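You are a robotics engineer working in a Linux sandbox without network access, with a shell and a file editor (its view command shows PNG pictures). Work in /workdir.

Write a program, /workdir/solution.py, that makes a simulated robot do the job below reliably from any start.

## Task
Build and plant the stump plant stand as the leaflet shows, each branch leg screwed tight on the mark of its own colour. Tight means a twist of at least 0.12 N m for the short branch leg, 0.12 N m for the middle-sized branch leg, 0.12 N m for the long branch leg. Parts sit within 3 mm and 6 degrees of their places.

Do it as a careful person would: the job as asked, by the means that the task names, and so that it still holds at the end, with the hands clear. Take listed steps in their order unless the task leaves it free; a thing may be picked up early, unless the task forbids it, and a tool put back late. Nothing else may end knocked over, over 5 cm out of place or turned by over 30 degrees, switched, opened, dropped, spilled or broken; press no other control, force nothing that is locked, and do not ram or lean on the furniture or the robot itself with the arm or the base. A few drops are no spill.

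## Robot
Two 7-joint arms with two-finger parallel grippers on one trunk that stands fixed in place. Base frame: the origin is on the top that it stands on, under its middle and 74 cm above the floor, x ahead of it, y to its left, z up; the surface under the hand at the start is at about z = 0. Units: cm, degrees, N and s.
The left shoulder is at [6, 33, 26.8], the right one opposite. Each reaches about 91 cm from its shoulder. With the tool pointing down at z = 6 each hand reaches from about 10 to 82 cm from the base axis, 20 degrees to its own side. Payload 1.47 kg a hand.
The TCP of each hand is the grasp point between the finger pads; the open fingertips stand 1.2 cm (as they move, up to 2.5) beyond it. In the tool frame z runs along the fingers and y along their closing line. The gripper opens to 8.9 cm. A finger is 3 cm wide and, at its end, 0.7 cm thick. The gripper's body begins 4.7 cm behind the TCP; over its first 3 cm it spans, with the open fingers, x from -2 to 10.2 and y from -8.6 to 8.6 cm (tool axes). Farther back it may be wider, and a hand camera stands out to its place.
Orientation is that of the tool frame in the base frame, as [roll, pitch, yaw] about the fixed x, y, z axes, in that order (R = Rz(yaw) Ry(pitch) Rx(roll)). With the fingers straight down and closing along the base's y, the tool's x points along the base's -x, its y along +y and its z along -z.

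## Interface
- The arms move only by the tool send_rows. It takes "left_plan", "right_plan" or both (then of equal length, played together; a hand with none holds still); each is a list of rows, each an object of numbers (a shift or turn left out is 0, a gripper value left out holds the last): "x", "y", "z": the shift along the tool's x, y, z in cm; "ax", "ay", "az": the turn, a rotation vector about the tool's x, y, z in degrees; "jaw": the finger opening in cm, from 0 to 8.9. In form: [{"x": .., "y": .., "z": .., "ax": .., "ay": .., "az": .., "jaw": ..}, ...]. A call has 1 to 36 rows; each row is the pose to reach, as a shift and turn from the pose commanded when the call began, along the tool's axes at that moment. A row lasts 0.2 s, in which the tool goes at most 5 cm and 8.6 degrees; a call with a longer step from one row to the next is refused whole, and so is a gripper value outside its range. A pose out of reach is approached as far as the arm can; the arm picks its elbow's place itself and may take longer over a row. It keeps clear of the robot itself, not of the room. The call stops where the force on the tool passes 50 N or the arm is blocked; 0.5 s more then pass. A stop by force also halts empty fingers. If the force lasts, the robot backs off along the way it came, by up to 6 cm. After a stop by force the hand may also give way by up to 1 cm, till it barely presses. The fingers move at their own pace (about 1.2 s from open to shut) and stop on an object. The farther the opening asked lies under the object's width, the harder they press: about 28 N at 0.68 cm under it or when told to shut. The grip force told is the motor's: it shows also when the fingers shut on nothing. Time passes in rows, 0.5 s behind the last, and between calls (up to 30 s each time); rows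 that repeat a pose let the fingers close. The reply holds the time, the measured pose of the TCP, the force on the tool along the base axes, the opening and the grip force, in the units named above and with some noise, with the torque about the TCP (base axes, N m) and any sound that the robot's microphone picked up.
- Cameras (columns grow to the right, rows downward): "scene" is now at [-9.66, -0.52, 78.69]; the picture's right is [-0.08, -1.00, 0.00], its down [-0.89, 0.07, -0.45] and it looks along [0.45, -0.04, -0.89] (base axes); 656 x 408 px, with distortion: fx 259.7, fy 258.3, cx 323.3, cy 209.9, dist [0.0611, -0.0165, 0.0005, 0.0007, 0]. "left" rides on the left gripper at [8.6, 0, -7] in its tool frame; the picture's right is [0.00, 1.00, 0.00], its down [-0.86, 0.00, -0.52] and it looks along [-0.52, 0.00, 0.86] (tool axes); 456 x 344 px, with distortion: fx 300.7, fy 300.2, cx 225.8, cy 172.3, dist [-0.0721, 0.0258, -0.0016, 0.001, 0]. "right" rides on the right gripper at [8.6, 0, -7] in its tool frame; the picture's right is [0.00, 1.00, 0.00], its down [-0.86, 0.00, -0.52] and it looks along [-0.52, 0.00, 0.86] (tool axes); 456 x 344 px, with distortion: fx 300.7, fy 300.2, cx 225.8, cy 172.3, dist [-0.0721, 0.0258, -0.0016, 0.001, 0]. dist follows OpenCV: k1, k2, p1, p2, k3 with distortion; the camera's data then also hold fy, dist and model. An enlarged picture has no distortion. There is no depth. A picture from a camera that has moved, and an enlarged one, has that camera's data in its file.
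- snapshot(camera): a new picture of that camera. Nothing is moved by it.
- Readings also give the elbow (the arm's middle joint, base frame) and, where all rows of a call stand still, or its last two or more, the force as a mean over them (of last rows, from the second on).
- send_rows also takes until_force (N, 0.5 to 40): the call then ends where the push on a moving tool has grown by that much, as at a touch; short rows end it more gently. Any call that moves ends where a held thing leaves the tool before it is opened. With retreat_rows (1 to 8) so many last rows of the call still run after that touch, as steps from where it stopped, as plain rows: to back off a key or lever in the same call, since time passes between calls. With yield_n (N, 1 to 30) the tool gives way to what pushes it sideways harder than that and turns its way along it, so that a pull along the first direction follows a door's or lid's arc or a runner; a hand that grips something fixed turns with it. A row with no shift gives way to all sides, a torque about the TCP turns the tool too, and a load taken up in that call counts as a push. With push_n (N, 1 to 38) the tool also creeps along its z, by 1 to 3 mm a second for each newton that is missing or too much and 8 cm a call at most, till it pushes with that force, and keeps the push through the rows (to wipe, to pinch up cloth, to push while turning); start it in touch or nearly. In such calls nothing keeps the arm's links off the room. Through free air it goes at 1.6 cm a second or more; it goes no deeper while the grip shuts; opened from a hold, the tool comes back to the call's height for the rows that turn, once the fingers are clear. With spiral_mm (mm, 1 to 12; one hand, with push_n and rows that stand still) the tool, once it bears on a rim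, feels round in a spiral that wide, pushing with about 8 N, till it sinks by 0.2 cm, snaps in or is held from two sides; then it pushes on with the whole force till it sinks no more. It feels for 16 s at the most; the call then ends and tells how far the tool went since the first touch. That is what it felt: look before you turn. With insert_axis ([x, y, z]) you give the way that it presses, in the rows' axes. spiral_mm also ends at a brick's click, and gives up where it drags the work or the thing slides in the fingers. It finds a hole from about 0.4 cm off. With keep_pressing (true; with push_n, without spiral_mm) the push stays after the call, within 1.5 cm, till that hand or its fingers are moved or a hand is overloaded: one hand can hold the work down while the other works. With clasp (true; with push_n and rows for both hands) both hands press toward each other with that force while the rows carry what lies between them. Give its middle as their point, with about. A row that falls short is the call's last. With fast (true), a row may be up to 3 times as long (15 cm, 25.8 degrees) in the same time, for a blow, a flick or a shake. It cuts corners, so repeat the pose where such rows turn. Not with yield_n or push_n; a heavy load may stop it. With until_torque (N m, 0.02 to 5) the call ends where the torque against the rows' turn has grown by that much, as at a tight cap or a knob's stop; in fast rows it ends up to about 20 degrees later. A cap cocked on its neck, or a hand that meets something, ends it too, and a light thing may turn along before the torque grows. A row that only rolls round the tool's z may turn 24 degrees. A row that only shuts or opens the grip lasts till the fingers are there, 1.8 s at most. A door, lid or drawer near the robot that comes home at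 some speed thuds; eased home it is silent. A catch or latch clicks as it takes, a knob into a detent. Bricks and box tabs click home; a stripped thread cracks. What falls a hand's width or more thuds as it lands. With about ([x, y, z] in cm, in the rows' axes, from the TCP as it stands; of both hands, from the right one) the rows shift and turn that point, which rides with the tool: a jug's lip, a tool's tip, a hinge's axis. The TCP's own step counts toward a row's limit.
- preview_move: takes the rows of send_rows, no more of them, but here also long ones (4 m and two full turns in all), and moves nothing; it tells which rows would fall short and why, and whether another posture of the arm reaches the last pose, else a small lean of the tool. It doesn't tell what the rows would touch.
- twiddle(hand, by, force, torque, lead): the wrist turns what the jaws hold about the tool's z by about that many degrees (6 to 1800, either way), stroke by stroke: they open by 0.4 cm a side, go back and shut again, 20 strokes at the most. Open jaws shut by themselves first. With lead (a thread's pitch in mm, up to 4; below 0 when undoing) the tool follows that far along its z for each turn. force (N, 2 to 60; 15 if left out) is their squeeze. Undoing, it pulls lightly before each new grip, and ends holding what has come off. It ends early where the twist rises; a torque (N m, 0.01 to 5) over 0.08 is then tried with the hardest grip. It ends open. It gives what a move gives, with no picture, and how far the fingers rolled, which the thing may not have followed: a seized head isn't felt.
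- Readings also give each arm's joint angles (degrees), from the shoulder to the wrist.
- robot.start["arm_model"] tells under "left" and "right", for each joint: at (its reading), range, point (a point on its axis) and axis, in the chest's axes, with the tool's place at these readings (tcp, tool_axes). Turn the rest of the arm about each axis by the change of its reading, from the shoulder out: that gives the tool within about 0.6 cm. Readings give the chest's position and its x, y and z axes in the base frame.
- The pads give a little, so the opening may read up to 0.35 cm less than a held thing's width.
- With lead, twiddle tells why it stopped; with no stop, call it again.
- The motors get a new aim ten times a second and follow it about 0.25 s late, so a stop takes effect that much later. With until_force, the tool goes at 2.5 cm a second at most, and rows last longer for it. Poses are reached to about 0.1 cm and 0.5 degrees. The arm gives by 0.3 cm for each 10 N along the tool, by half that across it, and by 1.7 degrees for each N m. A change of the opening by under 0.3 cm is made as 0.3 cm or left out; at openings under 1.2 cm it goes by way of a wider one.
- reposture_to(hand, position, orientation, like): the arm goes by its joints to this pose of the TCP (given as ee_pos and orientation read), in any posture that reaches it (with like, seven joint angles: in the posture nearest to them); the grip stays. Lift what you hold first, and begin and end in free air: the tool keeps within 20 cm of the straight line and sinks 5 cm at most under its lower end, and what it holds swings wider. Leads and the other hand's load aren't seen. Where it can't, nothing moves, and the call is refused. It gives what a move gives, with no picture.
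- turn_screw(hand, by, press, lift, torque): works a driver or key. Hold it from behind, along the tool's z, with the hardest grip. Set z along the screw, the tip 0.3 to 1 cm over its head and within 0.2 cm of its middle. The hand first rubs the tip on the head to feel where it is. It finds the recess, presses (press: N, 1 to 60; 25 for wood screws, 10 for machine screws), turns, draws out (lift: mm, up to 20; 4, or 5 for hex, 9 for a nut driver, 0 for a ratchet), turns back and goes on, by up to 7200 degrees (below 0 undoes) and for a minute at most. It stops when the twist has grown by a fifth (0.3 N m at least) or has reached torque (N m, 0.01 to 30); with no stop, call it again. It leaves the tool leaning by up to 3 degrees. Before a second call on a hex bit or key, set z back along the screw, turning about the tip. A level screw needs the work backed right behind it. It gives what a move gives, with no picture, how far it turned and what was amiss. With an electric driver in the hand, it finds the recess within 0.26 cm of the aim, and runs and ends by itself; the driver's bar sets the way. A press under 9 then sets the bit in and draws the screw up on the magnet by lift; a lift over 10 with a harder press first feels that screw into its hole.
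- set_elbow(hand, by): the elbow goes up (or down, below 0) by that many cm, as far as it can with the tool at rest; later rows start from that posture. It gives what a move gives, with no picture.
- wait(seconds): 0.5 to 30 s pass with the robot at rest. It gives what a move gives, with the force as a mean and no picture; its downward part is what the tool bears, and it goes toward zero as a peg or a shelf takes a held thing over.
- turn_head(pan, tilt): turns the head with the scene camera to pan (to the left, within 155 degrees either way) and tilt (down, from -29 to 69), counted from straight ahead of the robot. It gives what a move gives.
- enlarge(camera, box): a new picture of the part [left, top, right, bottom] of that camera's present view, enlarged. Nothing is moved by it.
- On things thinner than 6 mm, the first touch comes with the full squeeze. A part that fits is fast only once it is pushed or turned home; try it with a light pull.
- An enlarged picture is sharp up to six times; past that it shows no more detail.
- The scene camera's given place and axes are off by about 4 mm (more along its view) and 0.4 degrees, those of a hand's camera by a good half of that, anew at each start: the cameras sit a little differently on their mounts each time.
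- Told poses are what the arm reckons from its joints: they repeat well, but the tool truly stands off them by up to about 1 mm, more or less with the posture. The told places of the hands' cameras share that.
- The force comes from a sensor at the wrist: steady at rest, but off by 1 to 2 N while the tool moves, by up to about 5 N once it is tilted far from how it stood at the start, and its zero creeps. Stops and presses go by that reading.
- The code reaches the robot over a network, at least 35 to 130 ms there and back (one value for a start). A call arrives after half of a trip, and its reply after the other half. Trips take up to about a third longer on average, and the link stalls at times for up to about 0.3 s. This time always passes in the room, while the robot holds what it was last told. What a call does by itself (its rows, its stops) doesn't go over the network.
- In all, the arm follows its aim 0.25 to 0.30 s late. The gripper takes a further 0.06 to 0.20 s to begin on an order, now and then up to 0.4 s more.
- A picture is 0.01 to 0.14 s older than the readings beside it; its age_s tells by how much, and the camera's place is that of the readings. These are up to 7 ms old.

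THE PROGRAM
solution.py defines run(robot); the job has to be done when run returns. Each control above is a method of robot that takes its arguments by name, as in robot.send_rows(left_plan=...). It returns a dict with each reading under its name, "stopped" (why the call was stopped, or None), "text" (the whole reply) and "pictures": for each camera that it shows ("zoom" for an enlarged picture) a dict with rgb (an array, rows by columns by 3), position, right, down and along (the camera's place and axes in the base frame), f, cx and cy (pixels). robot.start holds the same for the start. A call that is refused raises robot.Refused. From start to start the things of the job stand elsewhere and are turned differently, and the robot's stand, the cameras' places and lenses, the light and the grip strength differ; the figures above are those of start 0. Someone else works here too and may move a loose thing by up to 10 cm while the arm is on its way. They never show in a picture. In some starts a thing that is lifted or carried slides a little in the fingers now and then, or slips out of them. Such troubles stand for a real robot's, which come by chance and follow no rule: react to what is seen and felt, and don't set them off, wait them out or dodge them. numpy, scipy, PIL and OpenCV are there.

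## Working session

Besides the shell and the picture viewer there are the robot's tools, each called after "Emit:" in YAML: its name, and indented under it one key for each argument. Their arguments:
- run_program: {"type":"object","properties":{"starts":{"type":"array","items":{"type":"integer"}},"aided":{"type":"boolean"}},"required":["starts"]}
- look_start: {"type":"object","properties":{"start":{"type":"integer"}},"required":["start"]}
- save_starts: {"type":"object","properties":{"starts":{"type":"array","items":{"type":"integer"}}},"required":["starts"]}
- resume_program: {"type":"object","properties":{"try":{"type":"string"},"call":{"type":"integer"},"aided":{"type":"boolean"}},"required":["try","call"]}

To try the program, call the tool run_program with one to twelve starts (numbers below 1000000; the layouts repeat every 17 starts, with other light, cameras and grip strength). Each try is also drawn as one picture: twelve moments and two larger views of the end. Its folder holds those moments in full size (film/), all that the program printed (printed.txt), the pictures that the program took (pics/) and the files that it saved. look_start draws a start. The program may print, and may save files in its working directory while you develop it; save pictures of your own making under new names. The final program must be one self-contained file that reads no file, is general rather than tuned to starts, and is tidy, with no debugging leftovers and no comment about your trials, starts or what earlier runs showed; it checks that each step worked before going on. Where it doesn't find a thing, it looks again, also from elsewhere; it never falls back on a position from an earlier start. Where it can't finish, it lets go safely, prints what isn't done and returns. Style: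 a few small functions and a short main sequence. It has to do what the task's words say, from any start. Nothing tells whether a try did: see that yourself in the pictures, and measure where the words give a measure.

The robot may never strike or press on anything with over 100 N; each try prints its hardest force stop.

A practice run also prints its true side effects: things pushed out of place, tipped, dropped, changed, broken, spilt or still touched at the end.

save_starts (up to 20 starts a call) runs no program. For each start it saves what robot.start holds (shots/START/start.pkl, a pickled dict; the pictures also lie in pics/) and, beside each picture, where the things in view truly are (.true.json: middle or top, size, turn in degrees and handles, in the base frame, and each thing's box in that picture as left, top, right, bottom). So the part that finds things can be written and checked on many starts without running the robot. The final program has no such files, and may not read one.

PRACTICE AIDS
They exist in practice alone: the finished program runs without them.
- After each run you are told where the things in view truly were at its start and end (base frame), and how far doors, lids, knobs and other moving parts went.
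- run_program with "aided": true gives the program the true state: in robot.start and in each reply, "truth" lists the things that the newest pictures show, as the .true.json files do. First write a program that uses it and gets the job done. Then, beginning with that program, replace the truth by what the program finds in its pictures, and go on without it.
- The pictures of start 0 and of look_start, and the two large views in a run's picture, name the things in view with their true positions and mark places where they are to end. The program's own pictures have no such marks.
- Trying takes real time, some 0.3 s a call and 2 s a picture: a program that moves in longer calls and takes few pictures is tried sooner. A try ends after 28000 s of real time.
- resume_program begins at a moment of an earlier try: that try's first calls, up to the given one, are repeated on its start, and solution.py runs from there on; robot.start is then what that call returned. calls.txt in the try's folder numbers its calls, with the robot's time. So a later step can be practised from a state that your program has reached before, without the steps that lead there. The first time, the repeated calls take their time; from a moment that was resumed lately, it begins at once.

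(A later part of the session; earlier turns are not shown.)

```bash
cd /workdir && cat src/f_robot.py
```

```text
# ---------------------------------------------------------------- the robot

ROW = ('x', 'y', 'z', 'ax', 'ay', 'az')
FIXED_BALLS, HAND_BALLS = 7, len(ARM_BALLS)
Plan = namedtuple('Plan', 'cost hand joints poses width')


class Cell:
    """The robot in its scene, and its cameras."""

    def __init__(self, robot):
        self.robot, self.readings, self.scene = robot, dict(robot.start), Scene()
        self.hands = [Hand(self, side) for side in ('left', 'right')]
        self.table_colours, self.tries, self.random = {}, 0, np.random.default_rng(0)

    def whim(self, count):
        """Random costs that grow with the failed tries at a step, so that these are not repeated unchanged."""
        return min(self.tries, 4) * (self.random.random(count) + self.random.random()) / 2

    def call(self, control, **arguments):
        reply = getattr(self.robot, control)(**arguments)
        self.readings.update(reply)
        return reply

    def shoot(self, camera, box=(0, 0, 1, 1)):
        """An undistorted picture of a part of the camera's view, given in fractions of its sides."""
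        height, width, _ = self.robot.start['pictures'][camera]['rgb'].shape
        box = np.multiply(box, (width, height, width, height))
        return self.call('enlarge', camera=camera, box=box.tolist())['pictures']['zoom']

    def develop(self, camera, data, mount=np.eye(4)):
        """The picture with the robot and the furniture left out and its colours sorted."""
        picture, clusters = Picture(data, mount), [skin(pair, 0.8) for pair in POLE_BALLS.reshape(-1, 2, 4)]
        for hand in self.hands:
            clusters += hand.clusters(hand.side == camera)
        for thing in self.scene.furniture[:2]:
            for points in thing.lofts():
                clusters += [np.roll(points[row:row + 2], -side, 1)[:, :3].reshape(-1, 3)
                             for row in range(len(points) - 1) for side in range(0, SIDES, 2)]
        picture.hide(clusters)
        colour = self.scene.table_colour(picture)
        if colour is not None:
            self.table_colours[camera] = colour
        picture.sort_colours(self.table_colours.get(camera, np.median(picture.rgb, (0, 1))))
        return picture

    def overview(self, pan):
        self.call('turn_head', pan=pan, tilt=63)
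        return self.develop('scene', self.shoot('scene'))

    def close_overview(self):
        """The head's view, with the parts of it that hold the table enlarged."""
        whole = self.shoot('scene')
        picture = Picture(whole)
        spots = picture.project(self.scene.unseen) / picture.size
        boxes = [np.array([x, y, x + 0.35, y + 0.35]) for x in (0, 0.325, 0.65) for y in (0, 0.325, 0.65)]
        tiles = [self.shoot('scene', box) for box in boxes if ((spots > box[:2]) & (spots < box[2:])).all(1).sum() > 8]
        return self.develop('scene', stitch(whole, tiles, 3))


class Hand:
    """One arm: its readings, its moves, and the plans that keep it clear of everything."""

    def __init__(self, cell, side):
        self.cell, self.scene, self.side, self.arm = cell, cell.scene, side, Arm(cell.robot.start, side)
        self.camera = inv(self.pose) @ Picture(cell.robot.start['pictures'][side]).pose
        self.mount, self.calibrated, self.parked = np.eye(4), False, False
        self.held, self.held_width, self.seeming = None, 0, None

    def reading(self, name):
        return np.array(self.cell.readings[f'{self.side}_{name}'], float)

    @property
    def pose(self):
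        turn = Rotation.from_euler('xyz', self.reading('orientation'), degrees=True)
        return frame(self.reading('ee_pos'), turn.as_rotvec(degrees=True))

    @property
    def joints(self):
        return self.reading('joint angles')

    @property
    def width(self):
        return float(self.reading('grip_width'))

    @property
    def other(self):
        return next(hand for hand in self.cell.hands if hand is not self)

    def load(self):
        """The held thing with its pose in the base frame."""
        return self.held.at(self.pose @ self.held.pose)

    def balls(self):
        return self.arm.balls(self.joints[None], self.width)[0]

    def clusters(self, own_camera):
        """Clusters of points whose hulls cover the arm in a picture."""
        balls = self.balls()
        if not own_camera:
            return [skin(pair, 0.8) for pair in np.stack([balls[:-1], balls[1:]], 1)]
        fingers = carried(self.pose[None], finger_balls(self.width)).reshape(2, -1, 4)
        return ([skin(balls[k:k + 2], 0.5) for k in range(HAND_BALLS - 6)]
                + [skin(part, 0.1) for finger in fingers for part in (finger[:13], finger[10:15], finger[14:])])

    def look(self):
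        return self.cell.develop(self.side, self.cell.shoot(self.side), self.mount)

    def act(self, control, **arguments):
        """Make one call that moves the arm; tells whether it ended at a touch or twist that was asked for."""
        self.parked = False
        stop = self.cell.call(control, **arguments)['stopped'] or ''
        if self.held and ('left the tool' in stop or self.width < self.held_width - 1):
            thing, self.held = self.load(), None
            self.scene.lose(thing)
            raise Setback(f'the {thing.kind} slipped out of the fingers')
        if stop and 'asked' not in stop:
            raise Setback(stop)
        return bool(stop)

    def send(self, rows, **options):
        return self.act('send_rows', **{self.side + '_plan': rows}, **options)

    def move(self, goal, step=4, jaw=None, **options):
        """Go straight to a pose; tells whether a touch ended the move."""
        shift = twist(inv(self.pose) @ goal)
        count = int(max(norm(shift[:3]) / step, norm(shift[3:]) / 8)) + 1
        rows = [dict(zip(ROW, (shift * k / count).tolist()), **({} if jaw is None else {'jaw': jaw}))
                for k in range(1, count + 1)]
        return self.send(rows[:36], **options) or count > 36 and self.move(goal, step, jaw, **options)

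    def centre(self, goal):
        """Go to a pose and take out what the joints' friction leaves over."""
        for _ in range(3):
            self.move(goal, 2)
            if apart(self.pose, goal) < 0.04:
                return

    def grip(self, width):
        self.send([{'jaw': width}])

    def let_go(self):
        self.held = None
        self.grip(min(self.width + PLAY, OPEN))

    def clearance(self, joints, width, things, working=False, alone=True):
        """The least gap to anything for each posture.

        While working, fingers and load may come down to the table; if alone, the other arm counts as parked.
        """
        balls = self.arm.balls(joints, width)
        balls[:, :HAND_BALLS, 3] += 0.8
        lowest = (balls[..., 2] - balls[..., 3])[:, FIXED_BALLS:HAND_BALLS + len(BODY_BALLS) if working else None].min(1)
        own = ball_gaps(balls[:, HAND_BALLS - 6:], balls[:, :FIXED_BALLS + 5])
        balls = balls[:, FIXED_BALLS:]
        if self.held and not working:
            load = carried(self.arm.poses(joints), self.held.shell())
            balls, lowest = np.concatenate([balls, load], 1), np.minimum(lowest, load[..., 2].min(1))
        beside = self.other.arm.balls(np.array([[*PARKED, 0]]), OPEN)[0, :2 * FIXED_BALLS] if alone else self.other.balls()
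        others = ball_gaps(balls, np.vstack([beside, POLE_BALLS]))
        return np.min([lowest, own, others, gaps(balls, things + self.scene.furniture)], 0)

    def plan(self, approaches, costs, width, things, least=0.15):
        """The cheapest of several approaches, each a row of poses from a free hover down to the work, or None."""
        seeds = [self.arm.guesses(approaches[:, -1], posture) for posture in POSTURES] + [[self.joints] * len(approaches)]
        costs = np.tile(costs + self.cell.whim(len(approaches)), len(seeds))
        approaches, joints = np.vstack([approaches] * len(seeds)), np.vstack(seeds)
        alive, gap = np.arange(len(costs)), np.full(len(costs), 4.0)
        for stage in reversed(range(approaches.shape[1])):
            joints, reached = self.arm.postures(approaches[alive, stage], joints)
            alive, joints = alive[reached], joints[reached]
            if len(alive):
                found = self.clearance(joints, width, things, working=stage > 0) - 0.6 * (stage == 0)
                gap[alive] = np.minimum(gap[alive], found)
                alive, joints = alive[found > least], joints[found > least]
            if not len(alive):
                return None
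        strain = (1 - np.minimum(joints - self.arm.low, self.arm.high - joints) / 15).clip(0).sum(1)
        costs = (costs[alive] + 2 / (0.3 + gap[alive].clip(0)) + strain + np.abs(joints[:, [2, 4]]).sum(1) / 100
                 + np.abs(joints - self.joints) @ (1, 1, 1, 1, 1, 1, 0.5) / 400)
        best = costs.argmin()
        return Plan(costs[best], self, joints[best], approaches[alive[best]], width)

    def detours(self, joints):
        """Postures higher up from which the arm swings more freely."""
        raised, reached = self.arm.postures(np.array([lifted(self.arm.poses(joints[None])[0], by) for by in (9, 20)]),
                                            [joints] * 2)
        upright = [np.r_[joints[0] + joints[2], -12, 0, elbow, 0, elbow - 10, joints[6]] for elbow in (100, 50)]
        return [[]] + [[via] for via in [*raised[reached], *upright]] + [[via, upright[1]] for via in raised[reached]]

    def route(self, goal):
        """A short chain of postures to a goal that stays well clear, and over the table with a load; else the clearest."""
        clearance = functools.partial(self.clearance, width=self.width, things=self.scene.things(), alone=self.other.parked)
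        ends = clearance(np.array([self.joints, goal])) - 0.1
        wanted = np.clip(ends.min(), 0.3, 1.5)

        @functools.cache
        def gap(start, end):
            path = np.linspace(start, end, int(stride(start, end) / 4) + 3)
            found = clearance(path)
            escaping = found > ends[0] + stride(self.joints, path) / 30
            offshore = self.held and self.scene.inland(self.arm.poses(path)[:, :3, 3]).min() < 0
            return found[~escaping].min(initial=min(wanted, 0.25 if offshore else 1.5))

        def least_gap(chain):
            return min(gap(tuple(start), tuple(end)) for start, end in zip(chain, chain[1:]))

        def length(chain):
            return np.abs(np.diff(chain[:, :6], axis=0)).sum() + 30 * len(chain) + 50 * self.cell.whim(1)[0]

        vias = self.cell.random.normal((self.joints + goal) / 2, (25, 20, 25, 25, 40, 30, 70), (60, 7))
        chains = sorted((np.array([self.joints, *out, *back[::-1], goal])
                         for out in self.detours(self.joints) for back in self.detours(goal)), key=length)
        chains += [np.array([self.joints, via, goal]) for via in vias.clip(self.arm.low, self.arm.high)]
        best = next((chain for chain in chains if least_gap(chain) >= wanted), None)
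        best = max(chains, key=least_gap) if best is None else best
        if least_gap(best) < 0.2:
            raise Changed(f'the {self.side} arm has no clear way')
        return best

    def swing(self, goal, cuts=2):
        """Go to a near posture by the joints or, if that is refused, in halves and at last in rows; tells if it got there."""
        pose = self.arm.poses(goal[None])[0]
        angles = Rotation.from_matrix(pose[:3, :3]).as_euler('xyz', degrees=True)
        try:
            self.act('reposture_to', hand=self.side, position=pose[:3, 3].tolist(), orientation=angles.tolist(),
                     like=goal.tolist())
        except self.cell.robot.Refused:
            if cuts:
                return self.swing((self.joints + goal) / 2, cuts - 1) and self.swing(goal, cuts - 1)
            self.move(pose)
        return norm(self.arm.balls(goal[None], self.width)[0] - self.balls(), axis=1).max() < 7

    def follow(self, goal):
        """Go to a posture, and find a new way wherever the arm strays from the planned one."""
        for _ in range(4):
            chain = self.route(np.array(goal, float))
            stages = np.vstack([np.linspace(start, end, int(np.abs(end - start)[:6].max() / 60) + 2)[1:]
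                                for start, end in zip(chain, chain[1:])])
            if all(map(self.swing, stages)):
                return
            self.cell.tries += 1
        raise Changed(f'the {self.side} arm does not get into its posture')

    def park(self):
        if not self.parked:
            self.follow(np.r_[PARKED, self.joints[6]])
            self.parked = True

    def travel(self, plan):
        self.other.park()
        self.follow(plan.joints)
        if norm(twist(inv(self.pose) @ plan.poses[0]) / (1, 1, 1, 4, 4, 4)) > 0.6:
            self.move(plan.poses[0])
        if not self.held and self.width < plan.width - 0.4:
            self.grip(plan.width)

    def plan_view(self, target, distance, yaws, tilts):
        """A plan that puts a point in the middle of the hand's picture with nothing in between."""
        aim = frame(-placed(self.camera, (0, 0, distance)))
        poses = np.array([hand_pose(target, yaw, tilt) @ aim for yaw in yaws for tilt in tilts])
        sight = carried(poses @ self.camera, np.linspace((0, 0, 5, 1), (0, 0, distance - 3, 1), 12))
        posts = np.vstack([hand.balls()[:FIXED_BALLS] for hand in self.cell.hands] + [POLE_BALLS])
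        free = np.minimum(gaps(sight, self.scene.furniture), ball_gaps(sight, posts)).clip(None, 4)
        costs = np.where(free > 0, 4 - free, 50) + 2 * (gaps(sight[:, :-1], self.scene.things()) < 0)
        return self.plan(poses[:, None], costs, max(self.width, OPEN / 2), self.scene.things(), least=1.5)
```

```bash
cd /workdir && cat src/g_task.py
```

```text
# ---------------------------------------------------------------- looking for things

def cheapest(plans):
    return min(filter(None, plans), key=lambda plan: plan.cost + 1.5 * plan.hand.parked, default=None)


def view(hands, target, distance, yaws, tilts):
    """A picture of a point by the hand that gets there most easily, or None if none does."""
    plan = cheapest(hand.plan_view(target, distance, yaws, tilts) for hand in hands)
    with contextlib.suppress(Changed):
        if plan and plan.cost < 50:
            plan.hand.travel(plan)
            return plan.hand.look()
    return None


def locate_stand(scene, picture, others=(), but=None):
    """Bring the stand's pose up to date from a picture; tells whether it shows there."""
    stand = scene.stand(but)
    for reach, angles in ((0.2, [0]), (2, [0, -8, 8]), (12, range(-45, 46, 15))):
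        score, seen = best_match([stand.turned((0, 0, angle)) for angle in angles], picture, reach)
        if reach > 2:
            score, seen = best_match([seen.turned((0, 0, angle)) for angle in (0, -6, 6)], picture, 1.5)
        found = fit(seen, others, [picture], (0.3, 0.3, 0, 0, 0, 3), reach=0.5)
        if found.share > 0.55 and score > LIKELY:
            scene.stump.pose = found.pose
            return True
    return False


def survey(cell):
    """Look over the whole table with the head, the arms out of the way."""
    scene = cell.scene
    for hand in cell.hands:
        hand.park()
    doubted, scene.unseen = scene.unseen, scene.spots(3, 2)
    picture = cell.close_overview()
    if scene.stump:
        locate_stand(scene, picture)
    scene.take_in(picture)
    scene.unseen = np.unique(np.vstack([doubted, scene.unseen]), axis=0)


def peer(cell):
    """Look with a hand at the part of the table that is most worth a look; False once all has been seen."""
    scene = cell.scene
    if not len(scene.unseen):
        return False
    focus = scene.focus
    if focus is None:
        focus = np.median([thing.middle() for thing in scene.things() + scene.furniture[:1]], 0)
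    nearby = (norm(scene.unseen[:, None] - scene.unseen, axis=2) < 9).sum(1)
    under = np.min([norm(scene.unseen - hand.arm.base, axis=1) for hand in cell.hands] + [norm(scene.unseen, axis=1)], 0)
    spot = scene.unseen[np.argmax(np.sqrt(nearby) - norm(scene.unseen - focus, axis=1) / 7 - 9 * (under < 8))]
    scene.unseen = scene.unseen[norm(scene.unseen - spot, axis=1) > 5]
    if picture := view(cell.hands, spot, 42, range(0, 360, 30), (-25, 0, 20)):
        scene.take_in(picture)
    return True


def search(cell, kind):
    """The most promising thing of a kind; looks further and further, if need be all over the table, till one shows well."""
    scene = cell.scene

    def promise(thing):
        return min(thing.trust, 0.6) - thing.setbacks / 30

    for looks in range(60):
        found = [thing for thing in scene.loose if thing.kind == kind and promise(thing) > CERTAIN - looks / 25]
        if found:
            return max(found, key=lambda thing: promise(thing) - thing.setbacks / 5 + thing.bottom() / 20)
        if not peer(cell):
            survey(cell)
            scene.unseen = scene.spots(3, 2)
    raise Setback(f'the {kind} is nowhere to be seen')


def get_bearings(cell):
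    scene = cell.scene
    for hand in cell.hands:
        hand.move(lifted(hand.pose, max(0, 40 - hand.pose[2, 3])))
    for hand in cell.hands:
        hand.park()
    scene.furnish([cell.overview(pan) for pan in (50, -60, -8)])
    survey(cell)
    for looks in range(40):
        if not scene.stump or looks < 4 and any(map(scene.missing, STOCK)):
            peer(cell)
    if not scene.stump:
        raise Setback('the stump is nowhere to be seen')


def calibrate(hand):
    """Find how the camera sits on the hand, from views of the stand from several sides."""
    scene, pictures = hand.scene, []
    top = max(part.middle()[2] for part in scene.built())
    for turn, distance in zip(range(0, 360, 90), (32, 22, 28, 22)):
        target = placed(scene.stump.pose, (0, 0, top / 2 + 3))
        if picture := view([hand], target, distance + top / 2, turn + np.arange(-30, 31, 15), (-15, 0)):
            if not locate_stand(scene, picture):
                raise Setback('the stand is not where it was')
            pictures.append(picture)
    if len(pictures) > 1:
        found = fit(scene.stand(), [], pictures, (1, 1, 0, 0, 0, 3, 0.2, 0.2, 0.3, 0.2, 0.2, 0.2), reach=0.8)
        if found.share < 0.5:
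            raise Setback('the views of the stand disagree')
        scene.stump.pose, hand.mount = found.pose, hand.mount @ found.mount
        for picture in pictures:
            picture.pose = picture.pose @ found.mount
            scene.take_in(picture)
    hand.calibrated = True


def examine(scene, picture, thing):
    """Take in a close picture of a loose thing and its neighbours; raises if it does not lie there as expected."""
    leaning = lean(thing.pose)
    scene.loose.remove(thing)
    scene.review(picture)
    seen = scene.scrutinise(thing, picture)
    thing.pose, thing.trust, thing.error = seen.pose, seen.trust, seen.error
    if seen.trust > LIKELY:
        for double in [other for other in scene.loose if alike(other, thing)]:
            scene.lose(double)
        scene.loose.append(thing)
    else:
        scene.lose(thing)
    scene.discover(picture)
    if seen.trust <= LIKELY or abs(lean(thing.pose) - leaning) > 8:
        raise Changed(f'the {thing.kind} does not lie as it seemed to')


# ---------------------------------------------------------------- picking up and setting down

# How a kind is held: the height of the grip on its axis, how far the fingertips reach past that and its width there;
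# and the leans at which it may be let go of, best first. Flat things that lean less than a right angle drop upright.
Grip = namedtuple('Grip', 'height depth width leans')
FLAT, POT, PLANT, LEG = (0, 50, 62, 72, 180), (0, 76, 95, 180), (0, 85), (0, 90)
GRIPS = {'short leg': Grip(2, 1, 2.2, LEG), 'middle leg': Grip(3.6, 1, 2.2, LEG), 'long leg': Grip(6, 1, 2.2, LEG),
         'slice': Grip(1.1, 0.7, 5.8, FLAT), 'saucer': Grip(1.1, 0.6, 5.1, FLAT), 'orange pot': Grip(3.5, 1.1, 4.75, POT),
         'blue pot': Grip(3.5, 1.1, 4.75, POT), 'yellow pot': Grip(3.5, 1.1, 4.75, POT),
         'rosette': Grip(4.5, 0.6, 3.7, PLANT), 'barrel cactus': Grip(4.8, 0.8, 3.4, PLANT),
         'column cactus': Grip(5.6, 1, 2.1, PLANT)}
PLAY, NARROW_PLAY = 1.5, 0.6
TILTS = (0, -20, 20, -33, 33, -50, 50)
AROUND = range(0, 360, 15)


def grasp_pose(thing, yaw, tilt, shallower=0):
    """The tool's pose for holding a thing, with the fingers' corners clear of what it lies on and of its foot."""
    grip, tip = GRIPS[thing.kind], fingertip(GRIPS[thing.kind].width)
    across = placed(spin(-yaw), thing.pose[:3, 1])
    bank = (heading(across[1:]) + 90) % 180 - 90 if thing.kind == 'slice' else 0
    pose = hand_pose(placed(thing.pose, (0, 0, grip.height)), yaw, tilt, bank)
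    pose = pose @ frame((-np.clip(tilt / 35, -1, 1) * 0.9, 0, grip.depth - tip))
    corners = list(itertools.product((-1.55, 1.55), (-grip.width / 2 - 1.4, grip.width / 2 + 1.4), [tip]))
    for up in [np.array([0, 0, 1])] + [thing.pose[:3, 2]] * int(45 < lean(thing.pose) < 135):
        pose = frame(up * max(0, (thing.points() @ up).min() + 0.3 - (placed(pose, corners) @ up).min())) @ pose
    return lifted(pose, shallower)


def grasp_yaws(thing):
    if thing.kind == 'slice':
        return heading(thing.pose[:, 1]) + np.array([90, 270])
    return heading(thing.pose[:, 2]) + np.array([0, 180]) if aslant(thing) else np.array(AROUND)


def from_above(pose, back=0, height=7):
    """The way down to a pose, from a hover that stands back so that the camera sees ahead of the fingers."""
    ahead = pose[:3, 0] * (1, 1, 0)
    return [frame(-back * ahead / norm(ahead)) @ lifted(pose, height), lifted(pose, height / 2), pose]


def plan_grasp(hand, thing, yaws, tilt):
    """A grasp with well opened fingers or, where there is no room for that, with a narrow and shallow one."""
    for play, shallower, cost in ((PLAY, 0, 0), (NARROW_PLAY, 0.4 * (abs(tilt) < 10), 4)):
        approaches = [from_above(grasp_pose(thing, yaw, tilt, shallower)) for yaw in yaws]
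        plan = hand.plan(np.array(approaches), cost + abs(tilt) / 20, GRIPS[thing.kind].width + play,
                         hand.scene.things(but=thing), least=0.15 - 0.15 * min(thing.setbacks, 3) * (play < PLAY))
        if plan:
            return plan
    return None


def plan_placing(hand, held, goals, costs=0):
    """A plan that brings a thing, held like this, down on one of the goals."""
    approaches = [from_above(goal @ inv(held.pose), back=3) for goal in goals]
    return hand.plan(np.array(approaches), costs, GRIPS[held.kind].width + PLAY, hand.scene.things())


def free_spots(scene, near, takers):
    """Bare spots that one of the takers reaches well, those near a point and with the most room first."""
    spots = scene.spots(4, 11)
    reached = np.any([np.abs(norm(spots - hand.arm.base, axis=1) - 49) < 18 for hand in takers], 0)
    spots = spots[reached & (spots[:, 0] > 10)]
    room = gaps(np.c_[spots + (0, 0, 2), np.full(len(spots), 8)][:, None], scene.things() + scene.furniture) + 8
    room = np.min([room, *(norm(spots - hand.arm.base, axis=1) - 12 for hand in takers[0].cell.hands),
                   norm(spots[:, None] - scene.unseen, axis=2).min(1, initial=99) + 6.5], 0)
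    order = np.argsort(norm(spots - near, axis=1) - 5 * room)
    return spots[order[room[order] > 6]]


def plan_setting_down(hand, held, spots):
    """A plan that puts a held thing on one of the first spots, as upright as the grasp allows.

    A thing that has to stay lying gets room beyond its top, for the grasp that will stand it up.
    """
    scene, upright = hand.scene, heading(-held.pose[2::-2, 2])
    for rank, leaning in enumerate(GRIPS[held.kind].leans):
        thing = held.at(hand_pose((0, 0, 0), 0, upright - np.sign(upright) * leaning) @ held.pose)
        posture = frame(-np.array([*thing.middle()[:2], thing.bottom()])) @ thing.pose
        body = carried((posture @ inv(held.pose))[None], BODY_BALLS)[0]
        for first in range(0, min(len(spots), 60), 20) if (body[:, 2] - body[:, 3]).min() > 0.15 else ():
            goals = np.array([frame(spot, (0, 0, yaw)) @ posture
                              for spot in spots[first:first + 20] for yaw in range(0, 360, 40)])
            beyond = carried(goals, np.array([(0, 0, 12, 8), (0, 0, 20, 8)])) + [(0, 0, 10, 0), (0, 0, 18, 0)]
            cramped = (4 - gaps(beyond, scene.things() + scene.furniture)) * (75 < leaning < 180)
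            plan = plan_placing(hand, held, goals, np.arange(len(goals)) // 9 / 12 + 8 * rank + abs(upright) / 30 + cramped)
            if plan:
                return plan
    return None


def plan_relay(cell, thing, takers):
    """The grasp by either hand after which a thing can best be put down where one of the takers can lift it."""
    spots, yaws, best = free_spots(cell.scene, thing.middle(), takers), grasp_yaws(thing), None
    grasps = [plan_grasp(hand, thing, some, tilt) for hand in cell.hands for tilt in TILTS
              for some in (yaws[:, None] if len(yaws) == 2 else [yaws])]
    for plan in sorted(filter(None, grasps), key=lambda plan: plan.cost):
        if not best or plan.cost + 2 < best.cost:
            onward = plan_setting_down(plan.hand, thing.at(inv(plan.poses[-1]) @ thing.pose), spots)
            best = cheapest([best, onward and plan._replace(cost=plan.cost + onward.cost)])
    return best


def sight_load(hand, picture, held):
    """A held thing as a picture shows it near the given pose in the tool's frame."""
    slack = (0.2, 0.02, 0.5, 0, 2, 2 * (held.kind == 'slice'))
    found = fit(held.at(hand.pose @ held.pose), [], [picture], slack, hand.pose, 0.6)
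    return held.at(inv(hand.pose) @ found.pose) if found.share > 0.4 else held


def close_on(hand, thing):
    """Shut the fingers on a thing, and note how it sits and how it looks between them."""
    grip, pose = GRIPS[thing.kind], inv(hand.pose) @ thing.pose
    hand.grip(0)
    if abs(hand.width - grip.width) > 1.2:
        raise Setback(f'the fingers missed the {thing.kind}')
    hand.scene.loose.remove(thing)
    held = thing.at(frame((0, -placed(pose, (0, 0, grip.height))[1], 0)) @ pose)
    hand.seeming = sight_load(hand, hand.look(), held)
    hand.held = held if norm(held.middle() - hand.seeming.middle()) < 0.6 else held.at(hand.seeming.pose)
    hand.held_width = hand.width


def pick_up(thing, plan):
    hand = plan.hand
    hand.travel(plan)
    examine(hand.scene, hand.look(), thing)
    tilt, yaw = heading(-plan.poses[-1][2, 2::-2]), heading(plan.poses[-1][:, 1]) + 90
    yaws = [other for other in grasp_yaws(thing) if abs((other - yaw + 180) % 360 - 180) < 25]
    plan = yaws and plan_grasp(hand, thing, yaws, tilt)
    if not plan or apart(plan.poses[0], hand.pose) > 3 or np.abs(plan.joints - hand.joints).max() > 40:
        raise Changed(f'the {thing.kind} needs another grasp')
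    hand.move(plan.poses[0], jaw=plan.width)
    hand.grip(plan.width)
    work = plan.poses[-1]
    hand.move(work, 0.5, until_force=5)
    if norm(hand.pose[:3, 3] - work[:3, 3]) > 0.45:
        raise Setback(f'the fingers did not get down to the {thing.kind}')
    hand.centre(lifted(work, max(0, hand.pose[2, 3] - work[2, 3] - 0.1)))
    close_on(hand, thing)
    hand.move(lifted(hand.pose, 7), 2.5)


def check_load(hand, picture):
    """Bring the pose of the held thing up to date if it has slid in the fingers."""
    seen = sight_load(hand, picture, hand.seeming)
    if norm(seen.points() - hand.seeming.points(), axis=1).mean() > 0.14:
        hand.held.pose, hand.seeming = seen.pose @ inv(hand.seeming.pose) @ hand.held.pose, seen


def touch_down(hand, work, above):
    """Lower the held thing until it bears; gives its height over where it belongs."""
    hand.move(lifted(work, max(above + 1, hand.pose[2, 3] - work[2, 3] - 2)))
    if not hand.move(lifted(work, above), 0.4, until_force=4):
        hand.centre(lifted(work, above))
        hand.move(lifted(work, -1.2), 0.12, until_force=2.5)
    return hand.pose[2, 3] - work[2, 3]


def release(hand):
    """Open the fingers and draw them up and away; gives the thing as it was left."""
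    thing = hand.load()
    thing.trust, thing.error = 0.6, 0.3
    hand.let_go()
    hand.scene.loose.append(thing)
    hand.move(lifted(hand.pose, 7), 2.5)
    return thing


def set_down(hand, takers):
    """Put the held thing on a bare spot of the table, upright or on the way to that."""
    plan = plan_setting_down(hand, hand.held, free_spots(hand.scene, hand.pose[:3, 3], takers))
    if not plan:
        raise Setback(f'there is no room to put the {hand.held.kind} down')
    goal = plan.poses[-1] @ hand.held.pose
    hand.travel(plan)
    check_load(hand, hand.look())
    if touch_down(hand, goal @ inv(hand.held.pose), 0.7) > 2.5:
< truncated lines 312-319 >
...owards):
    """A plan for pushing a thing a little way into the open with shut fingers."""
    others, middle, approaches, costs = hand.scene.things(but=thing), thing.middle(), [], []
    height = (middle[2] if aslant(thing) else thing.bottom() + 0.5) + fingertip(0)
    for angle, side in itertools.product(range(0, 360, 30), (90, 270)):
        way = spin(angle)[:3, 0]
        start = hand_pose((*(middle + way * (((thing.points() - middle) @ way).min() - 2))[:2], height), angle + side)
        approaches.append([lifted(start, 7), start, frame(4.5 * way) @ start])
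        room = gaps(thing.shell()[None] + (*4 * way, 0), others + hand.scene.furniture)[0]
        costs.append(norm(middle + 4 * way - towards) / 2 - 2 * room + 50 * (hand.scene.inland(middle + 4 * way) < 5))
    return hand.plan(np.array(approaches), costs, 0, others)


def shove(cell, thing, takers):
    towards = [*free_spots(cell.scene, thing.middle(), takers), cell.scene.table[:3, 3]][0]
    plan = cheapest(plan_shove(hand, thing, towards) for hand in cell.hands)
    if not plan:
        raise Setback(f'no hand can get at the {thing.kind}')
    hand = plan.hand
    hand.travel(plan)
    hand.grip(0)
    if not hand.move(plan.poses[1], 0.5, until_force=5):
        hand.move(plan.poses[2], 0.5, until_force=7)
    cell.scene.lose(thing)
    hand.move(lifted(hand.pose, 7), 2.5)
    hand.grip(OPEN / 2)


def choose(cell, thing, takers):
    """What to lift next so as to get a thing, how, and whether it can go straight to the stand."""
    scene = cell.scene
    direct = cheapest(plan_grasp(hand, thing, grasp_yaws(thing), 0) for hand in takers if lean(thing.pose) < 8)
    relay = None if direct and direct.cost < 6 else plan_relay(cell, thing, takers)
    if direct and not (relay and relay.cost + 2 < direct.cost):
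        return thing, direct, True
    if relay:
        return thing, relay, False
    if thing.error > 0.55 and (picture := view(cell.hands, thing.middle(), 22, range(0, 360, 20), (0, -20, 20))):
        examine(scene, picture, thing)
        thing.error = min(thing.error, 0.5)
        raise Changed(f'the {thing.kind} needed a closer look')
    for other in sorted(scene.loose, key=lambda other: apart(other.pose, thing.pose)):
        if other is not thing and other.kind in GRIPS and apart(other.pose, thing.pose) < 12:
            if plan := plan_relay(cell, other, takers):
                return other, plan, False
    raise Setback(f'no hand can get at the {thing.kind}')


def spins(kind, goal):
    return [goal @ spin(angle) for angle in ((0, 180) if kind == 'slice' else AROUND)]


def fetch(cell, kind, seat):
    """Get a thing of this kind upright into a hand that can put it on its seat, and give that hand."""
    scene, model = cell.scene, Thing(kind, np.eye(4))
    held = model.at(inv(grasp_pose(model, 0, 0)))
    for attempt in range(12):
        wanted = search(cell, kind)
        cell.tries += attempt > 2
        takers = [hand for hand in cell.hands if plan_placing(hand, held, spins(kind, scene.stump.pose @ seat))]
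        if not takers:
            raise Setback(f'neither hand can bring the {kind} to its place')
        try:
            if wanted.setbacks % 3 == 2:
                wanted.setbacks += 1
                shove(cell, wanted, takers)
                continue
            thing, plan, direct = choose(cell, wanted, takers)
            pick_up(thing, plan)
        except Changed:
            continue
        except Setback:
            wanted.setbacks += 1
            raise
        if direct and abs(plan.hand.width - GRIPS[kind].width) < 0.5:
            return plan.hand
        set_down(plan.hand, takers)
    wanted.setbacks += 1
    raise Setback(f'the {kind} keeps getting away')


# ---------------------------------------------------------------- building

COLUMNS = {'red': ('short leg', 'slice', 'saucer', 'orange pot', 'rosette'),
           'yellow': ('middle leg', 'slice', 'saucer', 'blue pot', 'barrel cactus'),
           'blue': ('long leg', 'slice', 'saucer', 'yellow pot', 'column cactus')}
# For each layer: how high its part hangs when it misses its seat, how high it may stay once it has found it,
# and how far off the middle it may seem to be.
Layer = namedtuple('Layer', 'missed seated off')
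LAYERS = [Layer(0.8, 0.6, 0.5), Layer(1.05, 0.45, 0.35), Layer(0.4, 0.2, 0.28), Layer(1.05, 0.5, 0.17),
          Layer(1.05, 0.6, 0.6)]
TIGHT = 0.2


def seat_of(mark, layer):
    """Where a layer's part belongs over a mark, in the stump's frame; slices lie along the stump's rim."""
    leg = Thing(COLUMNS[mark][0], np.eye(4)).height - 1.05
    return STUDS[mark] @ frame((0, 0, sum((leg, 1.6, 0.55, 0.55)[:layer])), (0, 0, 90))


def level(hand, goal):
    """The tool's pose, turned no further than needed, that has the held thing upright on a goal."""
    angle = heading((inv(goal) @ hand.load().pose)[:, 0])
    return goal @ spin(180 * round(angle / 180) if hand.held.kind == 'slice' else angle) @ inv(hand.held.pose)


def feel_for_seat(hand, work, seated):
    """Rub the held part round in a widening spiral under a light push until it sinks; tells whether it did."""
    for first in range(1, 40, 3):
        if hand.pose[2, 3] - work[2, 3] < seated:
            return True
        turn = np.arange(first, first + 3) ** 0.5 * 3.4
        shifts = placed(inv(hand.pose), placed(work, np.c_[np.cos(turn), np.sin(turn), 0 * turn] * turn[:, None] / 55))
        hand.send([{'x': x, 'y': y} for x, y, _ in shifts.tolist()], push_n=3)
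    return False


def sink(hand, work, layer):
    """Lower the held part on to its seat; tells whether it went all the way down."""
    limits = LAYERS[layer]
    height = touch_down(hand, work, limits.missed + 0.3)
    return height < limits.seated or layer < 3 and height < limits.missed + 0.4 and feel_for_seat(hand, work, limits.seated)


def locate_seat(scene, picture, mark, layer, others=()):
    """Where a picture shows that a part belongs, by the whole stand and by the part under it; None if it does not."""
    if not locate_stand(scene, picture, others, but=(mark, layer)):
        return None
    goal = scene.stump.pose @ seat_of(mark, layer)
    if layer:
        under, rest = scene.part(mark, layer - 1), scene.stand(but=(mark, layer - 1))
        found = fit(under, [rest, *others], [picture], (0.2, 0.2, 0, 0, 0, 2), reach=0.4)
        goal[:2, 3] += (found.pose - under.pose)[:2, 3] / 2 * (found.share > 0.4)
    return goal


def mount(hand, mark, layer):
    """Put the held part on its seat, let go, and check by eye that it sits there."""
    scene, kind = hand.scene, hand.held.kind
    plan = plan_placing(hand, hand.held, spins(kind, scene.stump.pose @ seat_of(mark, layer)))
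    if not plan:
        raise Setback(f'there is no way down to the place of the {kind}')
    hand.travel(plan)
    picture = hand.look()
    check_load(hand, picture)
    goal = locate_seat(scene, picture, mark, layer, [hand.load()])
    if goal is None:
        raise Setback('the stand is not where it was')
    work = level(hand, goal)
    if apart(work, plan.poses[-1]) > 1.5:
        raise Changed('the stand has moved')
    if not sink(hand, work, layer):
        hand.move(lifted(hand.pose, 7), 2.5)
        hand.held.setbacks += 1
        raise (Changed if hand.held.setbacks < 3 else Setback)(f'the {kind} did not find its seat')
    hand.send([{}] * 3, push_n=3)
    part = release(hand)
    scene.loose.remove(part)
    scene.mounted[mark, layer] = part.at(seat_of(mark, layer))
    picture = hand.look()
    if not (sits(scene, picture, mark, layer, goal) or check_seat(scene, picture, mark, layer)):
        scene.unmount(picture, mark, layer)
        raise Changed(f'the {kind} does not sit in its place')


def sits(scene, picture, mark, layer, goal, leeway=0):
    """Whether a picture shows a part at its goal, or a loose leg as far over it as its thread leaves it."""
    goal = lifted(goal, 0.4 * (mark not in scene.tight))
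    seen = track(scene.part(mark, layer).at(goal), picture, 0.8, [scene.stand(but=(mark, layer)), *scene.loose])
    off = twist(inv(goal) @ seen.pose)
    return seen.trust > 0.15 and norm(off[:2]) < LAYERS[layer].off + leeway and abs(off[5]) < 4 + 10 * leeway


def check_seat(scene, picture, mark, layer, leeway=0):
    """Whether a picture shows the stand with a part on its seat."""
    goal = locate_seat(scene, picture, mark, layer, [scene.part(mark, layer)])
    return goal is not None and sits(scene, picture, mark, layer, goal, leeway)


def confirm(cell, mark, layer):
    """Check from up to two sides that a part still sits on its seat; if not, it counts as loose again."""
    scene, yaws, doubt = cell.scene, np.arange(0, 360, 20), None
    for _ in range(2):
        target = scene.part(mark, layer).middle()
        if picture := view(cell.hands, target, 23, yaws, (0, -15)):
            if check_seat(scene, picture, mark, layer, leeway=0.2):
                scene.take_in(picture)
                return True
            yaws, doubt = heading(picture.pose[:3, 3] - target) + np.arange(80, 281, 20), picture
    if doubt:
        scene.unmount(doubt, mark, layer)
    return not doubt


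def inspect(cell):
    """Find the topmost part over each mark that still sits on its seat."""
    for mark in COLUMNS:
        for layer in reversed(range(mark in cell.scene.tight, len(LAYERS))):
            if (mark, layer) in cell.scene.mounted and confirm(cell, mark, layer):
                break


def roll(hand, angle, **options):
    count = int(abs(angle) / 23) + 1
    return hand.send([{'az': angle * k / count} for k in range(1, count + 1)], **options)


def wrist_room(hand, joints, width, things):
    """How far the wrist can roll back and on from a posture."""
    angles = np.arange(-340, 341, 5)
    joints = joints + np.outer(angles * hand.arm.mirror, np.eye(7)[6])
    gap = hand.clearance(joints, width, things, working=True)
    blocked = angles[(gap < min(0.5, gap[angles == 0][0] - 0.05)) | (np.abs(joints[:, 6]) > hand.arm.high[6] - 2)]
    return float(blocked[blocked < 0].max(initial=-345) + 5), float(blocked[blocked > 0].min(initial=345) - 5)


def twist_felt(hand):
    hand.send([{}] * 3)
    return hand.reading('ft_torque')[2]


def stroke(hand, centre, width, things):
    """Roll the open hand back, grip the leg and turn it on; tells whether the wrist felt that it is tight."""
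    back, on = wrist_room(hand, hand.joints, width + PLAY, things)
    roll(hand, back)
    hand.centre(hand_pose(centre, heading(hand.pose[:, 0])))
    zero, start = twist_felt(hand), hand.joints[6]
    hand.grip(0)
    if abs(hand.width - width) > 0.5:
        raise Setback('the fingers missed the leg')
    tight = False
    if roll(hand, on - back - 10, until_torque=0.1):
        for _ in range(12):
            tight = twist_felt(hand) - zero > TIGHT
            if tight or abs(hand.joints[6] - start) > on - back:
                break
            roll(hand, 3)
    hand.let_go()
    return tight


def plan_turning(hand, leg, yaws, things):
    """A grasp of a leg that costs the less, the longer the strokes are that it leaves room for."""
    approaches = [from_above(grasp_pose(leg, yaw, 0)) for yaw in yaws]
    plan = hand.plan(np.array(approaches), 0, GRIPS[leg.kind].width + PLAY, things)
    if not plan:
        return None
    back, on = wrist_room(hand, hand.arm.postures(plan.poses[-1:], [plan.joints])[0][0], plan.width, things)
    return plan._replace(cost=plan.cost + 1500 / (on - back + 1))


def tighten(cell, mark):
    """Screw a seated leg down, stroke by stroke."""
    scene, leg = cell.scene, cell.scene.part(mark, 0)
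    leg.pose, things = lifted(leg.pose, 0.3), scene.loose + [scene.stand(but=(mark, 0))]
    plan = cheapest(plan_turning(hand, leg, yaws, things) for hand in cell.hands for yaws in np.reshape(AROUND, (4, -1)))
    if not plan:
        raise Setback(f'no hand can get at the {leg.kind} to turn it')
    hand = plan.hand
    hand.travel(plan)
    if not check_seat(scene, hand.look(), mark, 0):
        raise Setback(f'the {leg.kind} does not show on its stud')
    work = scene.stump.pose @ inv(things[-1].pose) @ plan.poses[-1]
    if apart(work, plan.poses[-1]) > 1.5:
        raise Changed('the stand has moved')
    hand.move(lifted(work, 7), jaw=plan.width)
    if hand.move(work, 0.5, until_force=5):
        raise Setback(f'the fingers met something on the way to the {leg.kind}')
    if not any(stroke(hand, work[:3, 3], GRIPS[leg.kind].width, things) for _ in range(30)):
        raise Setback(f'the {leg.kind} does not get tight')
    scene.tight.add(mark)
    hand.move(lifted(hand.pose, 7), 2.5)


def jobs(scene):
    """The marks and layers that are still to do, in the leaflet's order."""
    return [(mark, layer) for layer in range(len(LAYERS)) for mark in COLUMNS
            if (mark, layer) not in scene.mounted or layer == 0 and mark not in scene.tight]


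def advance(cell):
    """Take the next step of the leaflet."""
    mark, layer = jobs(cell.scene)[0]
    for hand in cell.hands:
        if not hand.calibrated:
            calibrate(hand)
    if (mark, layer) in cell.scene.mounted:
        tighten(cell, mark)
        print(f'The {COLUMNS[mark][layer]} is tight.')
    else:
        holding = [hand for hand in cell.hands if hand.held]
        mount(holding[0] if holding else fetch(cell, COLUMNS[mark][layer], seat_of(mark, layer)), mark, layer)
        print(f'The {COLUMNS[mark][layer]} sits over the {mark} mark.')
    cell.tries = 0
    if not jobs(cell.scene):
        inspect(cell)


def withdraw(cell):
    """Free the hands gently, put down what they hold and draw them back."""
    for hand in cell.hands:
        if not hand.parked:
            if not hand.held:
                hand.let_go()
            hand.move(lifted(hand.pose, np.clip(32 - hand.pose[2, 3], 0, 7)), 1.5)
            if hand.held:
                set_down(hand, cell.hands)
            hand.park()


def build(cell):
    """Work through the leaflet; after a setback, draw back and look at everything again first."""
    setbacks, shaken = 0, False
    while (shaken or jobs(cell.scene)) and setbacks < 30:
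        try:
            if shaken:
                withdraw(cell)
                survey(cell)
                inspect(cell)
                shaken = False
            else:
                advance(cell)
        except (Setback, cell.robot.Refused) as setback:
            print(f'Setback: {setback}.')
            setbacks, shaken = setbacks + 1, shaken or not isinstance(setback, Changed)
            cell.tries += 1


def run(robot):
    cell = Cell(robot)
    try:
        get_bearings(cell)
        build(cell)
        withdraw(cell)
    except (Setback, robot.Refused) as setback:
        print(f'Stopped: {setback}.')
    undone = [f'the {COLUMNS[mark][layer]} over the {mark} mark' for mark, layer in jobs(cell.scene)]
    print(f'Not done: {", ".join(undone)}.' if undone else 'The stand is built and planted.')
```

```bash
cd /workdir && sed -n 305,322p src/g_task.py; cat dev/hooks.py; cat dev/f.sh; cat dev/score.py
```

```text
    plan = plan_setting_down(hand, hand.held, free_spots(hand.scene, hand.pose[:3, 3], takers))
    if not plan:
        raise Setback(f'there is no room to put the {hand.held.kind} down')
    goal = plan.poses[-1] @ hand.held.pose
    hand.travel(plan)
    check_load(hand, hand.look())
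    if touch_down(hand, goal @ inv(hand.held.pose), 0.7) > 2.5:
        raise Setback(f'the {hand.held.kind} met something on the way down')
    thing = release(hand)
    thing.pose = goal
    if aslant(thing):
        hand.scene.lose(thing)


def plan_shove(hand, thing, towards):
    """A plan for pushing a thing a little way into the open with shut fingers."""
    others, middle, approaches, costs = hand.scene.things(but=thing), thing.middle(), [], []
    height = (middle[2] if aslant(thing) else thing.bottom() + 0.5) + fingertip(0)


# ==== dev hooks
import sys, time, pickle, traceback, builtins, os
np.set_printoptions(suppress=True, linewidth=200)
NAMES={'stump foot':'stump','log slice':'slice','pot saucer':'saucer','orange thumb pot':'orange pot','blue thumb pot':'blue pot','yellow thumb pot':'yellow pot','rosette succulent':'rosette','barrel cactus':'barrel cactus','column cactus':'column cactus','short branch leg':'short leg','middle-sized branch leg':'middle leg','long branch leg':'long leg','plant stand leaflet':'leaflet','peg strip':'strip'}
D={'cell':None,'n':0,'t0':time.time(),'depth':0,'looks':[]}
def log(*a):
    c=D['cell']; D['f'].write('%6.1f %s%s\n'%(c.readings['time_s'] if c else 0,' '*D['depth'],' '.join(str(np.round(x,2).tolist()) if isinstance(x,(np.ndarray,float)) else str(x) for x in a)))
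def print(*a):
    log('##',*a)
    if 'sits over' not in a[0] and 'is tight' not in a[0] and D.setdefault('p',[]).append(1) is None and (len(D['p'])<9 or 'Setback' not in a[0]): builtins.print(int(D['cell'].readings['time_s']),*[str(x)[:110] for x in a])
def versus(thing):
    c=[t for t in D['cell'].readings.get('truth') or [] if NAMES.get(t['name'])==thing.kind]
    if not c: return ''
    t=min(c,key=lambda t:norm(np.array(t['centre'])-thing.middle())); d=thing.middle()-t['centre']
    if thing.kind=='stump': d[2]=0
    yaw=heading(thing.pose[:,2 if 45<lean(thing.pose)<135 else 0])
    return 'err %s lean %.0f/%s'%(d.round(2).tolist(),lean(thing.pose),t['tilt'])+(' dyaw %.1f'%((yaw-t['yaw']+90)%180-90) if aslant(thing) or thing.kind in YAWS else '')
def wrap(owner,name,before=None,after=None):
    f=getattr(owner,name) if owner else globals()[name]
    def g(*a,**k):
        if before: log(name,*before(*a,**k))
        D['depth']+=1
        try: r=f(*a,**k)
        finally: D['depth']-=1
        if after: log(name,'->',*after(r,*a,**k))
        return r
    if owner: setattr(owner,name,g)
    else: globals()[name]=g
_init=Cell.__init__
def _i(self,robot): _init(self,robot); D['cell']=self
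Cell.__init__=_i
_call=Cell.call
def _c(self,control,**k):
    D['n']+=1
    try: r=_call(self,control,**k)
    except self.robot.Refused as e: log('REFUSED',control,str(e)[:150]); raise
    s=r.get('stopped')
    if s and 'asked' not in s: log('STOP call',D['n'],control,s[:160])
    for l in r['text'].split('\n'):
        if 'sound' in l.lower() or 'heard' in l.lower(): log('SOUND',l[:100])
    for h in ('left','right'):
        F=np.array(r.get(h+'_ft_force',[0,0,0]))
        if norm(F)>9 and r[h+'_ee_pos'][2]<70: log('FORCE call',D['n'],control,h,F,np.array(r[h+'_ft_torque']))
    return r
Cell.call=_c
_dev=Cell.develop
def _d(self,camera,data,mount=np.eye(4)):
    p=_dev(self,camera,data,mount); k=len(D['looks'])
    rec={'k':k,'call':D['n'],'camera':camera,'data':dict(data,rgb=cv2.imencode('.jpg',data['rgb'],[1,95,cv2.IMWRITE_JPEG_SAMPLING_FACTOR,cv2.IMWRITE_JPEG_SAMPLING_FACTOR_444])[1]),'mount':mount,'readings':{a:b for a,b in self.readings.items() if a not in('pictures','text')},
         'loose':[(t.kind,t.pose.copy(),t.trust) for t in self.scene.loose],'stump':self.scene.stump and self.scene.stump.pose.copy(),'mounted':{a:(b.kind,b.pose) for a,b in self.scene.mounted.items()},
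         'furniture':[(t.kind,t.pose) for t in self.scene.furniture],'table':(self.scene.table,self.scene.half),'held':[h.held and (h.held.kind,h.held.pose.copy()) for h in self.hands],'by':sys._getframe(3 if sys._getframe(2).f_code.co_name=='view' else 2).f_code.co_name,'ref':self.table_colours.get(camera)}
    D['looks'].append(k); pickle.dump(rec,D['lf']); D['lf'].flush(); log('look',k,camera,'call',D['n']); return p
Cell.develop=_d
def brief(t): return '%s %.2f %s%s%s'%(t.kind.replace(' cactus',''),t.trust,str(t.middle()[:2].round().astype(int).tolist()).replace(' ',''),' L%.0f'%lean(t.pose) if lean(t.pose)>5 else '',' z%.1f'%t.points()[:,2].min() if abs(t.points()[:,2].min())>.3 else '')
def inv_(cell): return [' | '.join(map(brief,cell.scene.loose)),'missing',[k for k in STOCK if cell.scene.missing(k)]]
wrap(None,'survey',None,lambda r,c:inv_(c))
wrap(None,'peer',None,lambda r,c:inv_(c)[1:])
wrap(None,'calibrate',lambda h:[h.side],lambda r,h:[twist(h.mount),versus(h.scene.stump)])
wrap(None,'locate_stand',None,lambda r,s,*a,**k:[r,twist(s.stump.pose)[[0,1,5]],versus(s.stump)])
wrap(Scene,'scrutinise',None,lambda r,s,t,p:[brief(r),versus(r)]+(['hole',float(hole_shade(r,p))] if t.kind=='slice' else []))
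wrap(None,'propped',None,lambda r,t,p,o:[brief(t),'=>',brief(r)])
_ad=Scene.admit
def _a(s,t):
    r=_ad(s,t)
    if r and len(D['looks'])>4: log('admit',brief(t),versus(t))
    return r
Scene.admit=_a
wrap(Scene,'lose',lambda s,t:[brief(t),sys._getframe(2).f_code.co_name])
wrap(None,'pick_up',lambda t,p:[brief(t),p.hand.side,'cost %.1f tilt %.0f w %.1f'%(p.cost,heading(-p.poses[-1][2,2::-2]),p.width)],lambda r,t,p:['w',p.hand.width])
_cl=check_load
def check_load(h,p):
    a=h.seeming; b=sight_load(h,p,a); v=versus(h.load()); _cl(h,p); log('load moved',b.middle()-a.middle(),twist(b.pose@inv(a.pose))[4:],'d',float(norm(b.points()-a.points(),axis=1).mean()),'w',h.width,v,*(['ADOPT',versus(h.load())] if h.seeming is not a else []))
wrap(None,'close_on',None,lambda r,h,t:['seeming',h.seeming.middle()-h.held.middle(),twist(h.seeming.pose@inv(h.held.pose))[4:],versus(h.load())])
wrap(None,'touch_down',None,lambda r,h,w,a:[r,'off',h.pose[:2,3]-w[:2,3],h.reading('ft_force')])
wrap(None,'feel_for_seat',None,lambda r,h,w,l:[r,h.pose[:3,3]-w[:3,3],h.reading('ft_force')])
wrap(None,'release',None,lambda r,h:[brief(r),'tilt %.0f'%heading(-h.pose[2,2::-2])])
wrap(None,'mount',lambda h,m,l:[h.side,m,l])
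wrap(None,'shove',lambda c,t,k:[brief(t)])
wrap(None,'inspect',lambda c:[])
_cs=sits
def sits(s,p,m,l,goal,leeway=0):
    r=_cs(s,p,m,l,goal,leeway); goal=lifted(goal,.4*(m not in s.tight)); seen=track(s.part(m,l).at(goal),p,.8,[s.stand(but=(m,l)),*s.loose])
    log('seat',m,l,r,'trust',float(seen.trust),twist(inv(goal)@seen.pose)[[0,1,5]],versus(seen)); return r
wrap(Scene,'unmount',lambda s,p,m,l:[m,l])
wrap(Hand,'swing',None,lambda r,h,g,c=2:[r,c,g.round(),h.joints.round()]) if 0 else None
_sw=Hand.swing
def _s(h,g,c=2):
    r=_sw(h,g,c)
    if not r or c<2: log('swing',h.side,r,c,g.round(),h.joints.round())
    return r
Hand.swing=_s
wrap(None,'tighten',lambda c,m:[m])
wrap(None,'wrist_room',None,lambda r,*a:[r])
wrap(None,'twist_felt',None,lambda r,h:[float(r),'q7',float(h.joints[6]),h.reading('ft_force')])
_rt=Hand.route
def _r(h,g):
    try: r=_rt(h,g)
    except Setback:
        log('NOROUTE',h.side,h.joints.round(),g.round(),h.arm.poses(g[None])[0][:3,3],h.clearance(np.array([h.joints,g]),h.width,h.scene.things()),h.clearance(np.linspace(h.joints,g,12),h.width,h.scene.things())); raise
    log('route',h.side,len(r)-2,'vias',g.round()); return r
Hand.route=_r
_run=run
def run(robot):
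    D['f']=open('log.txt','w',buffering=1); D['lf']=open('looks.pkl','wb'); pickle.dump({k:v for k,v in robot.start.items()},D['lf'])
    try: _run(robot)
    except Exception:
        log(traceback.format_exc()); builtins.print(traceback.format_exc()[-600:])
    builtins.print('real %.0f cpu %.0f'%(time.time()-D['t0'],time.process_time()))
#!/bin/bash
# usage: f.sh RUN from to [width] [extra grep -v]
grep -v "route\|look \|twist_felt\|wrist_room\|FORCE.*\[-\?[67]\.[0-9]*, \|inspect$\|${5:-zzzz}" /workdir/runs/$1/log.txt | awk -v a=$2 -v b=$3 '$1>=a && $1<=b' | sed 's/ -> / /; s/, /,/g; s/  */ /g' | cut -c1-${4:-125}
exec(open('/workdir/dev/lib.py').read())
# per column: where each layer ended against the leg; and the pot just after it was let go
A={k:[] for k in ('slice','saucer','pot0','pot','potrel','plant','plantrel','yaw')}
for d in sorted(glob.glob('/workdir/runs/%s_*'%sys.argv[1])):
    st,L=load_run(d); out=[]
    for mark,col in COLUMNS.items():
        pos={}
        for r in L:
            if r['stump'] is None: continue
            for l in range(5):
                if (mark,l) in r['mounted']:
                    g=(r['stump']@seat_of(mark,l))[:3,3]; T=r['readings'].get('truth') or []
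                    c=[t for t in T if NAMES.get(t['name'])==col[l] and norm(np.array(t['centre'][:2])-g[:2])<1 and t['centre'][2]>g[2]]
                    S=[t for t in T if t['name']=='stump foot']
                    if S: last=S[0]
                    if c:
                        pos[l]=np.array(c[0]['centre'][:2])
                        if l==3 and (mark,4) not in r['mounted']: pos['p0']=pos[l]
                        if l==1: pos['yaw']=(c[0]['yaw']-last['yaw']-MARKS[mark]-90+90)%180-90
        if not all(k in pos for k in (1,2,3,4)): out.append('incomplete'); continue
        ref=pos[1]; v=dict(slice=norm(pos[1]-pos.get(0,ref)),saucer=norm(pos[2]-ref),pot0=norm(pos.get('p0',pos[3])-ref),pot=norm(pos[3]-ref),potrel=norm(pos[3]-pos[2]),plant=norm(pos[4]-ref),plantrel=norm(pos[4]-pos[3]),yaw=abs(pos['yaw']))
        for k in v: A[k].append(v[k])
        out.append('sau %.2f pot %.2f>%.2f pl %.2f y%d'%(v['saucer'],v['pot0'],v['pot'],v['plant'],v['yaw']))
    print(d.split('start')[-1],' | '.join(out))
for k in A: print(k,np.percentile(A[k],[50,90,100]).round(2),end='; ')
```

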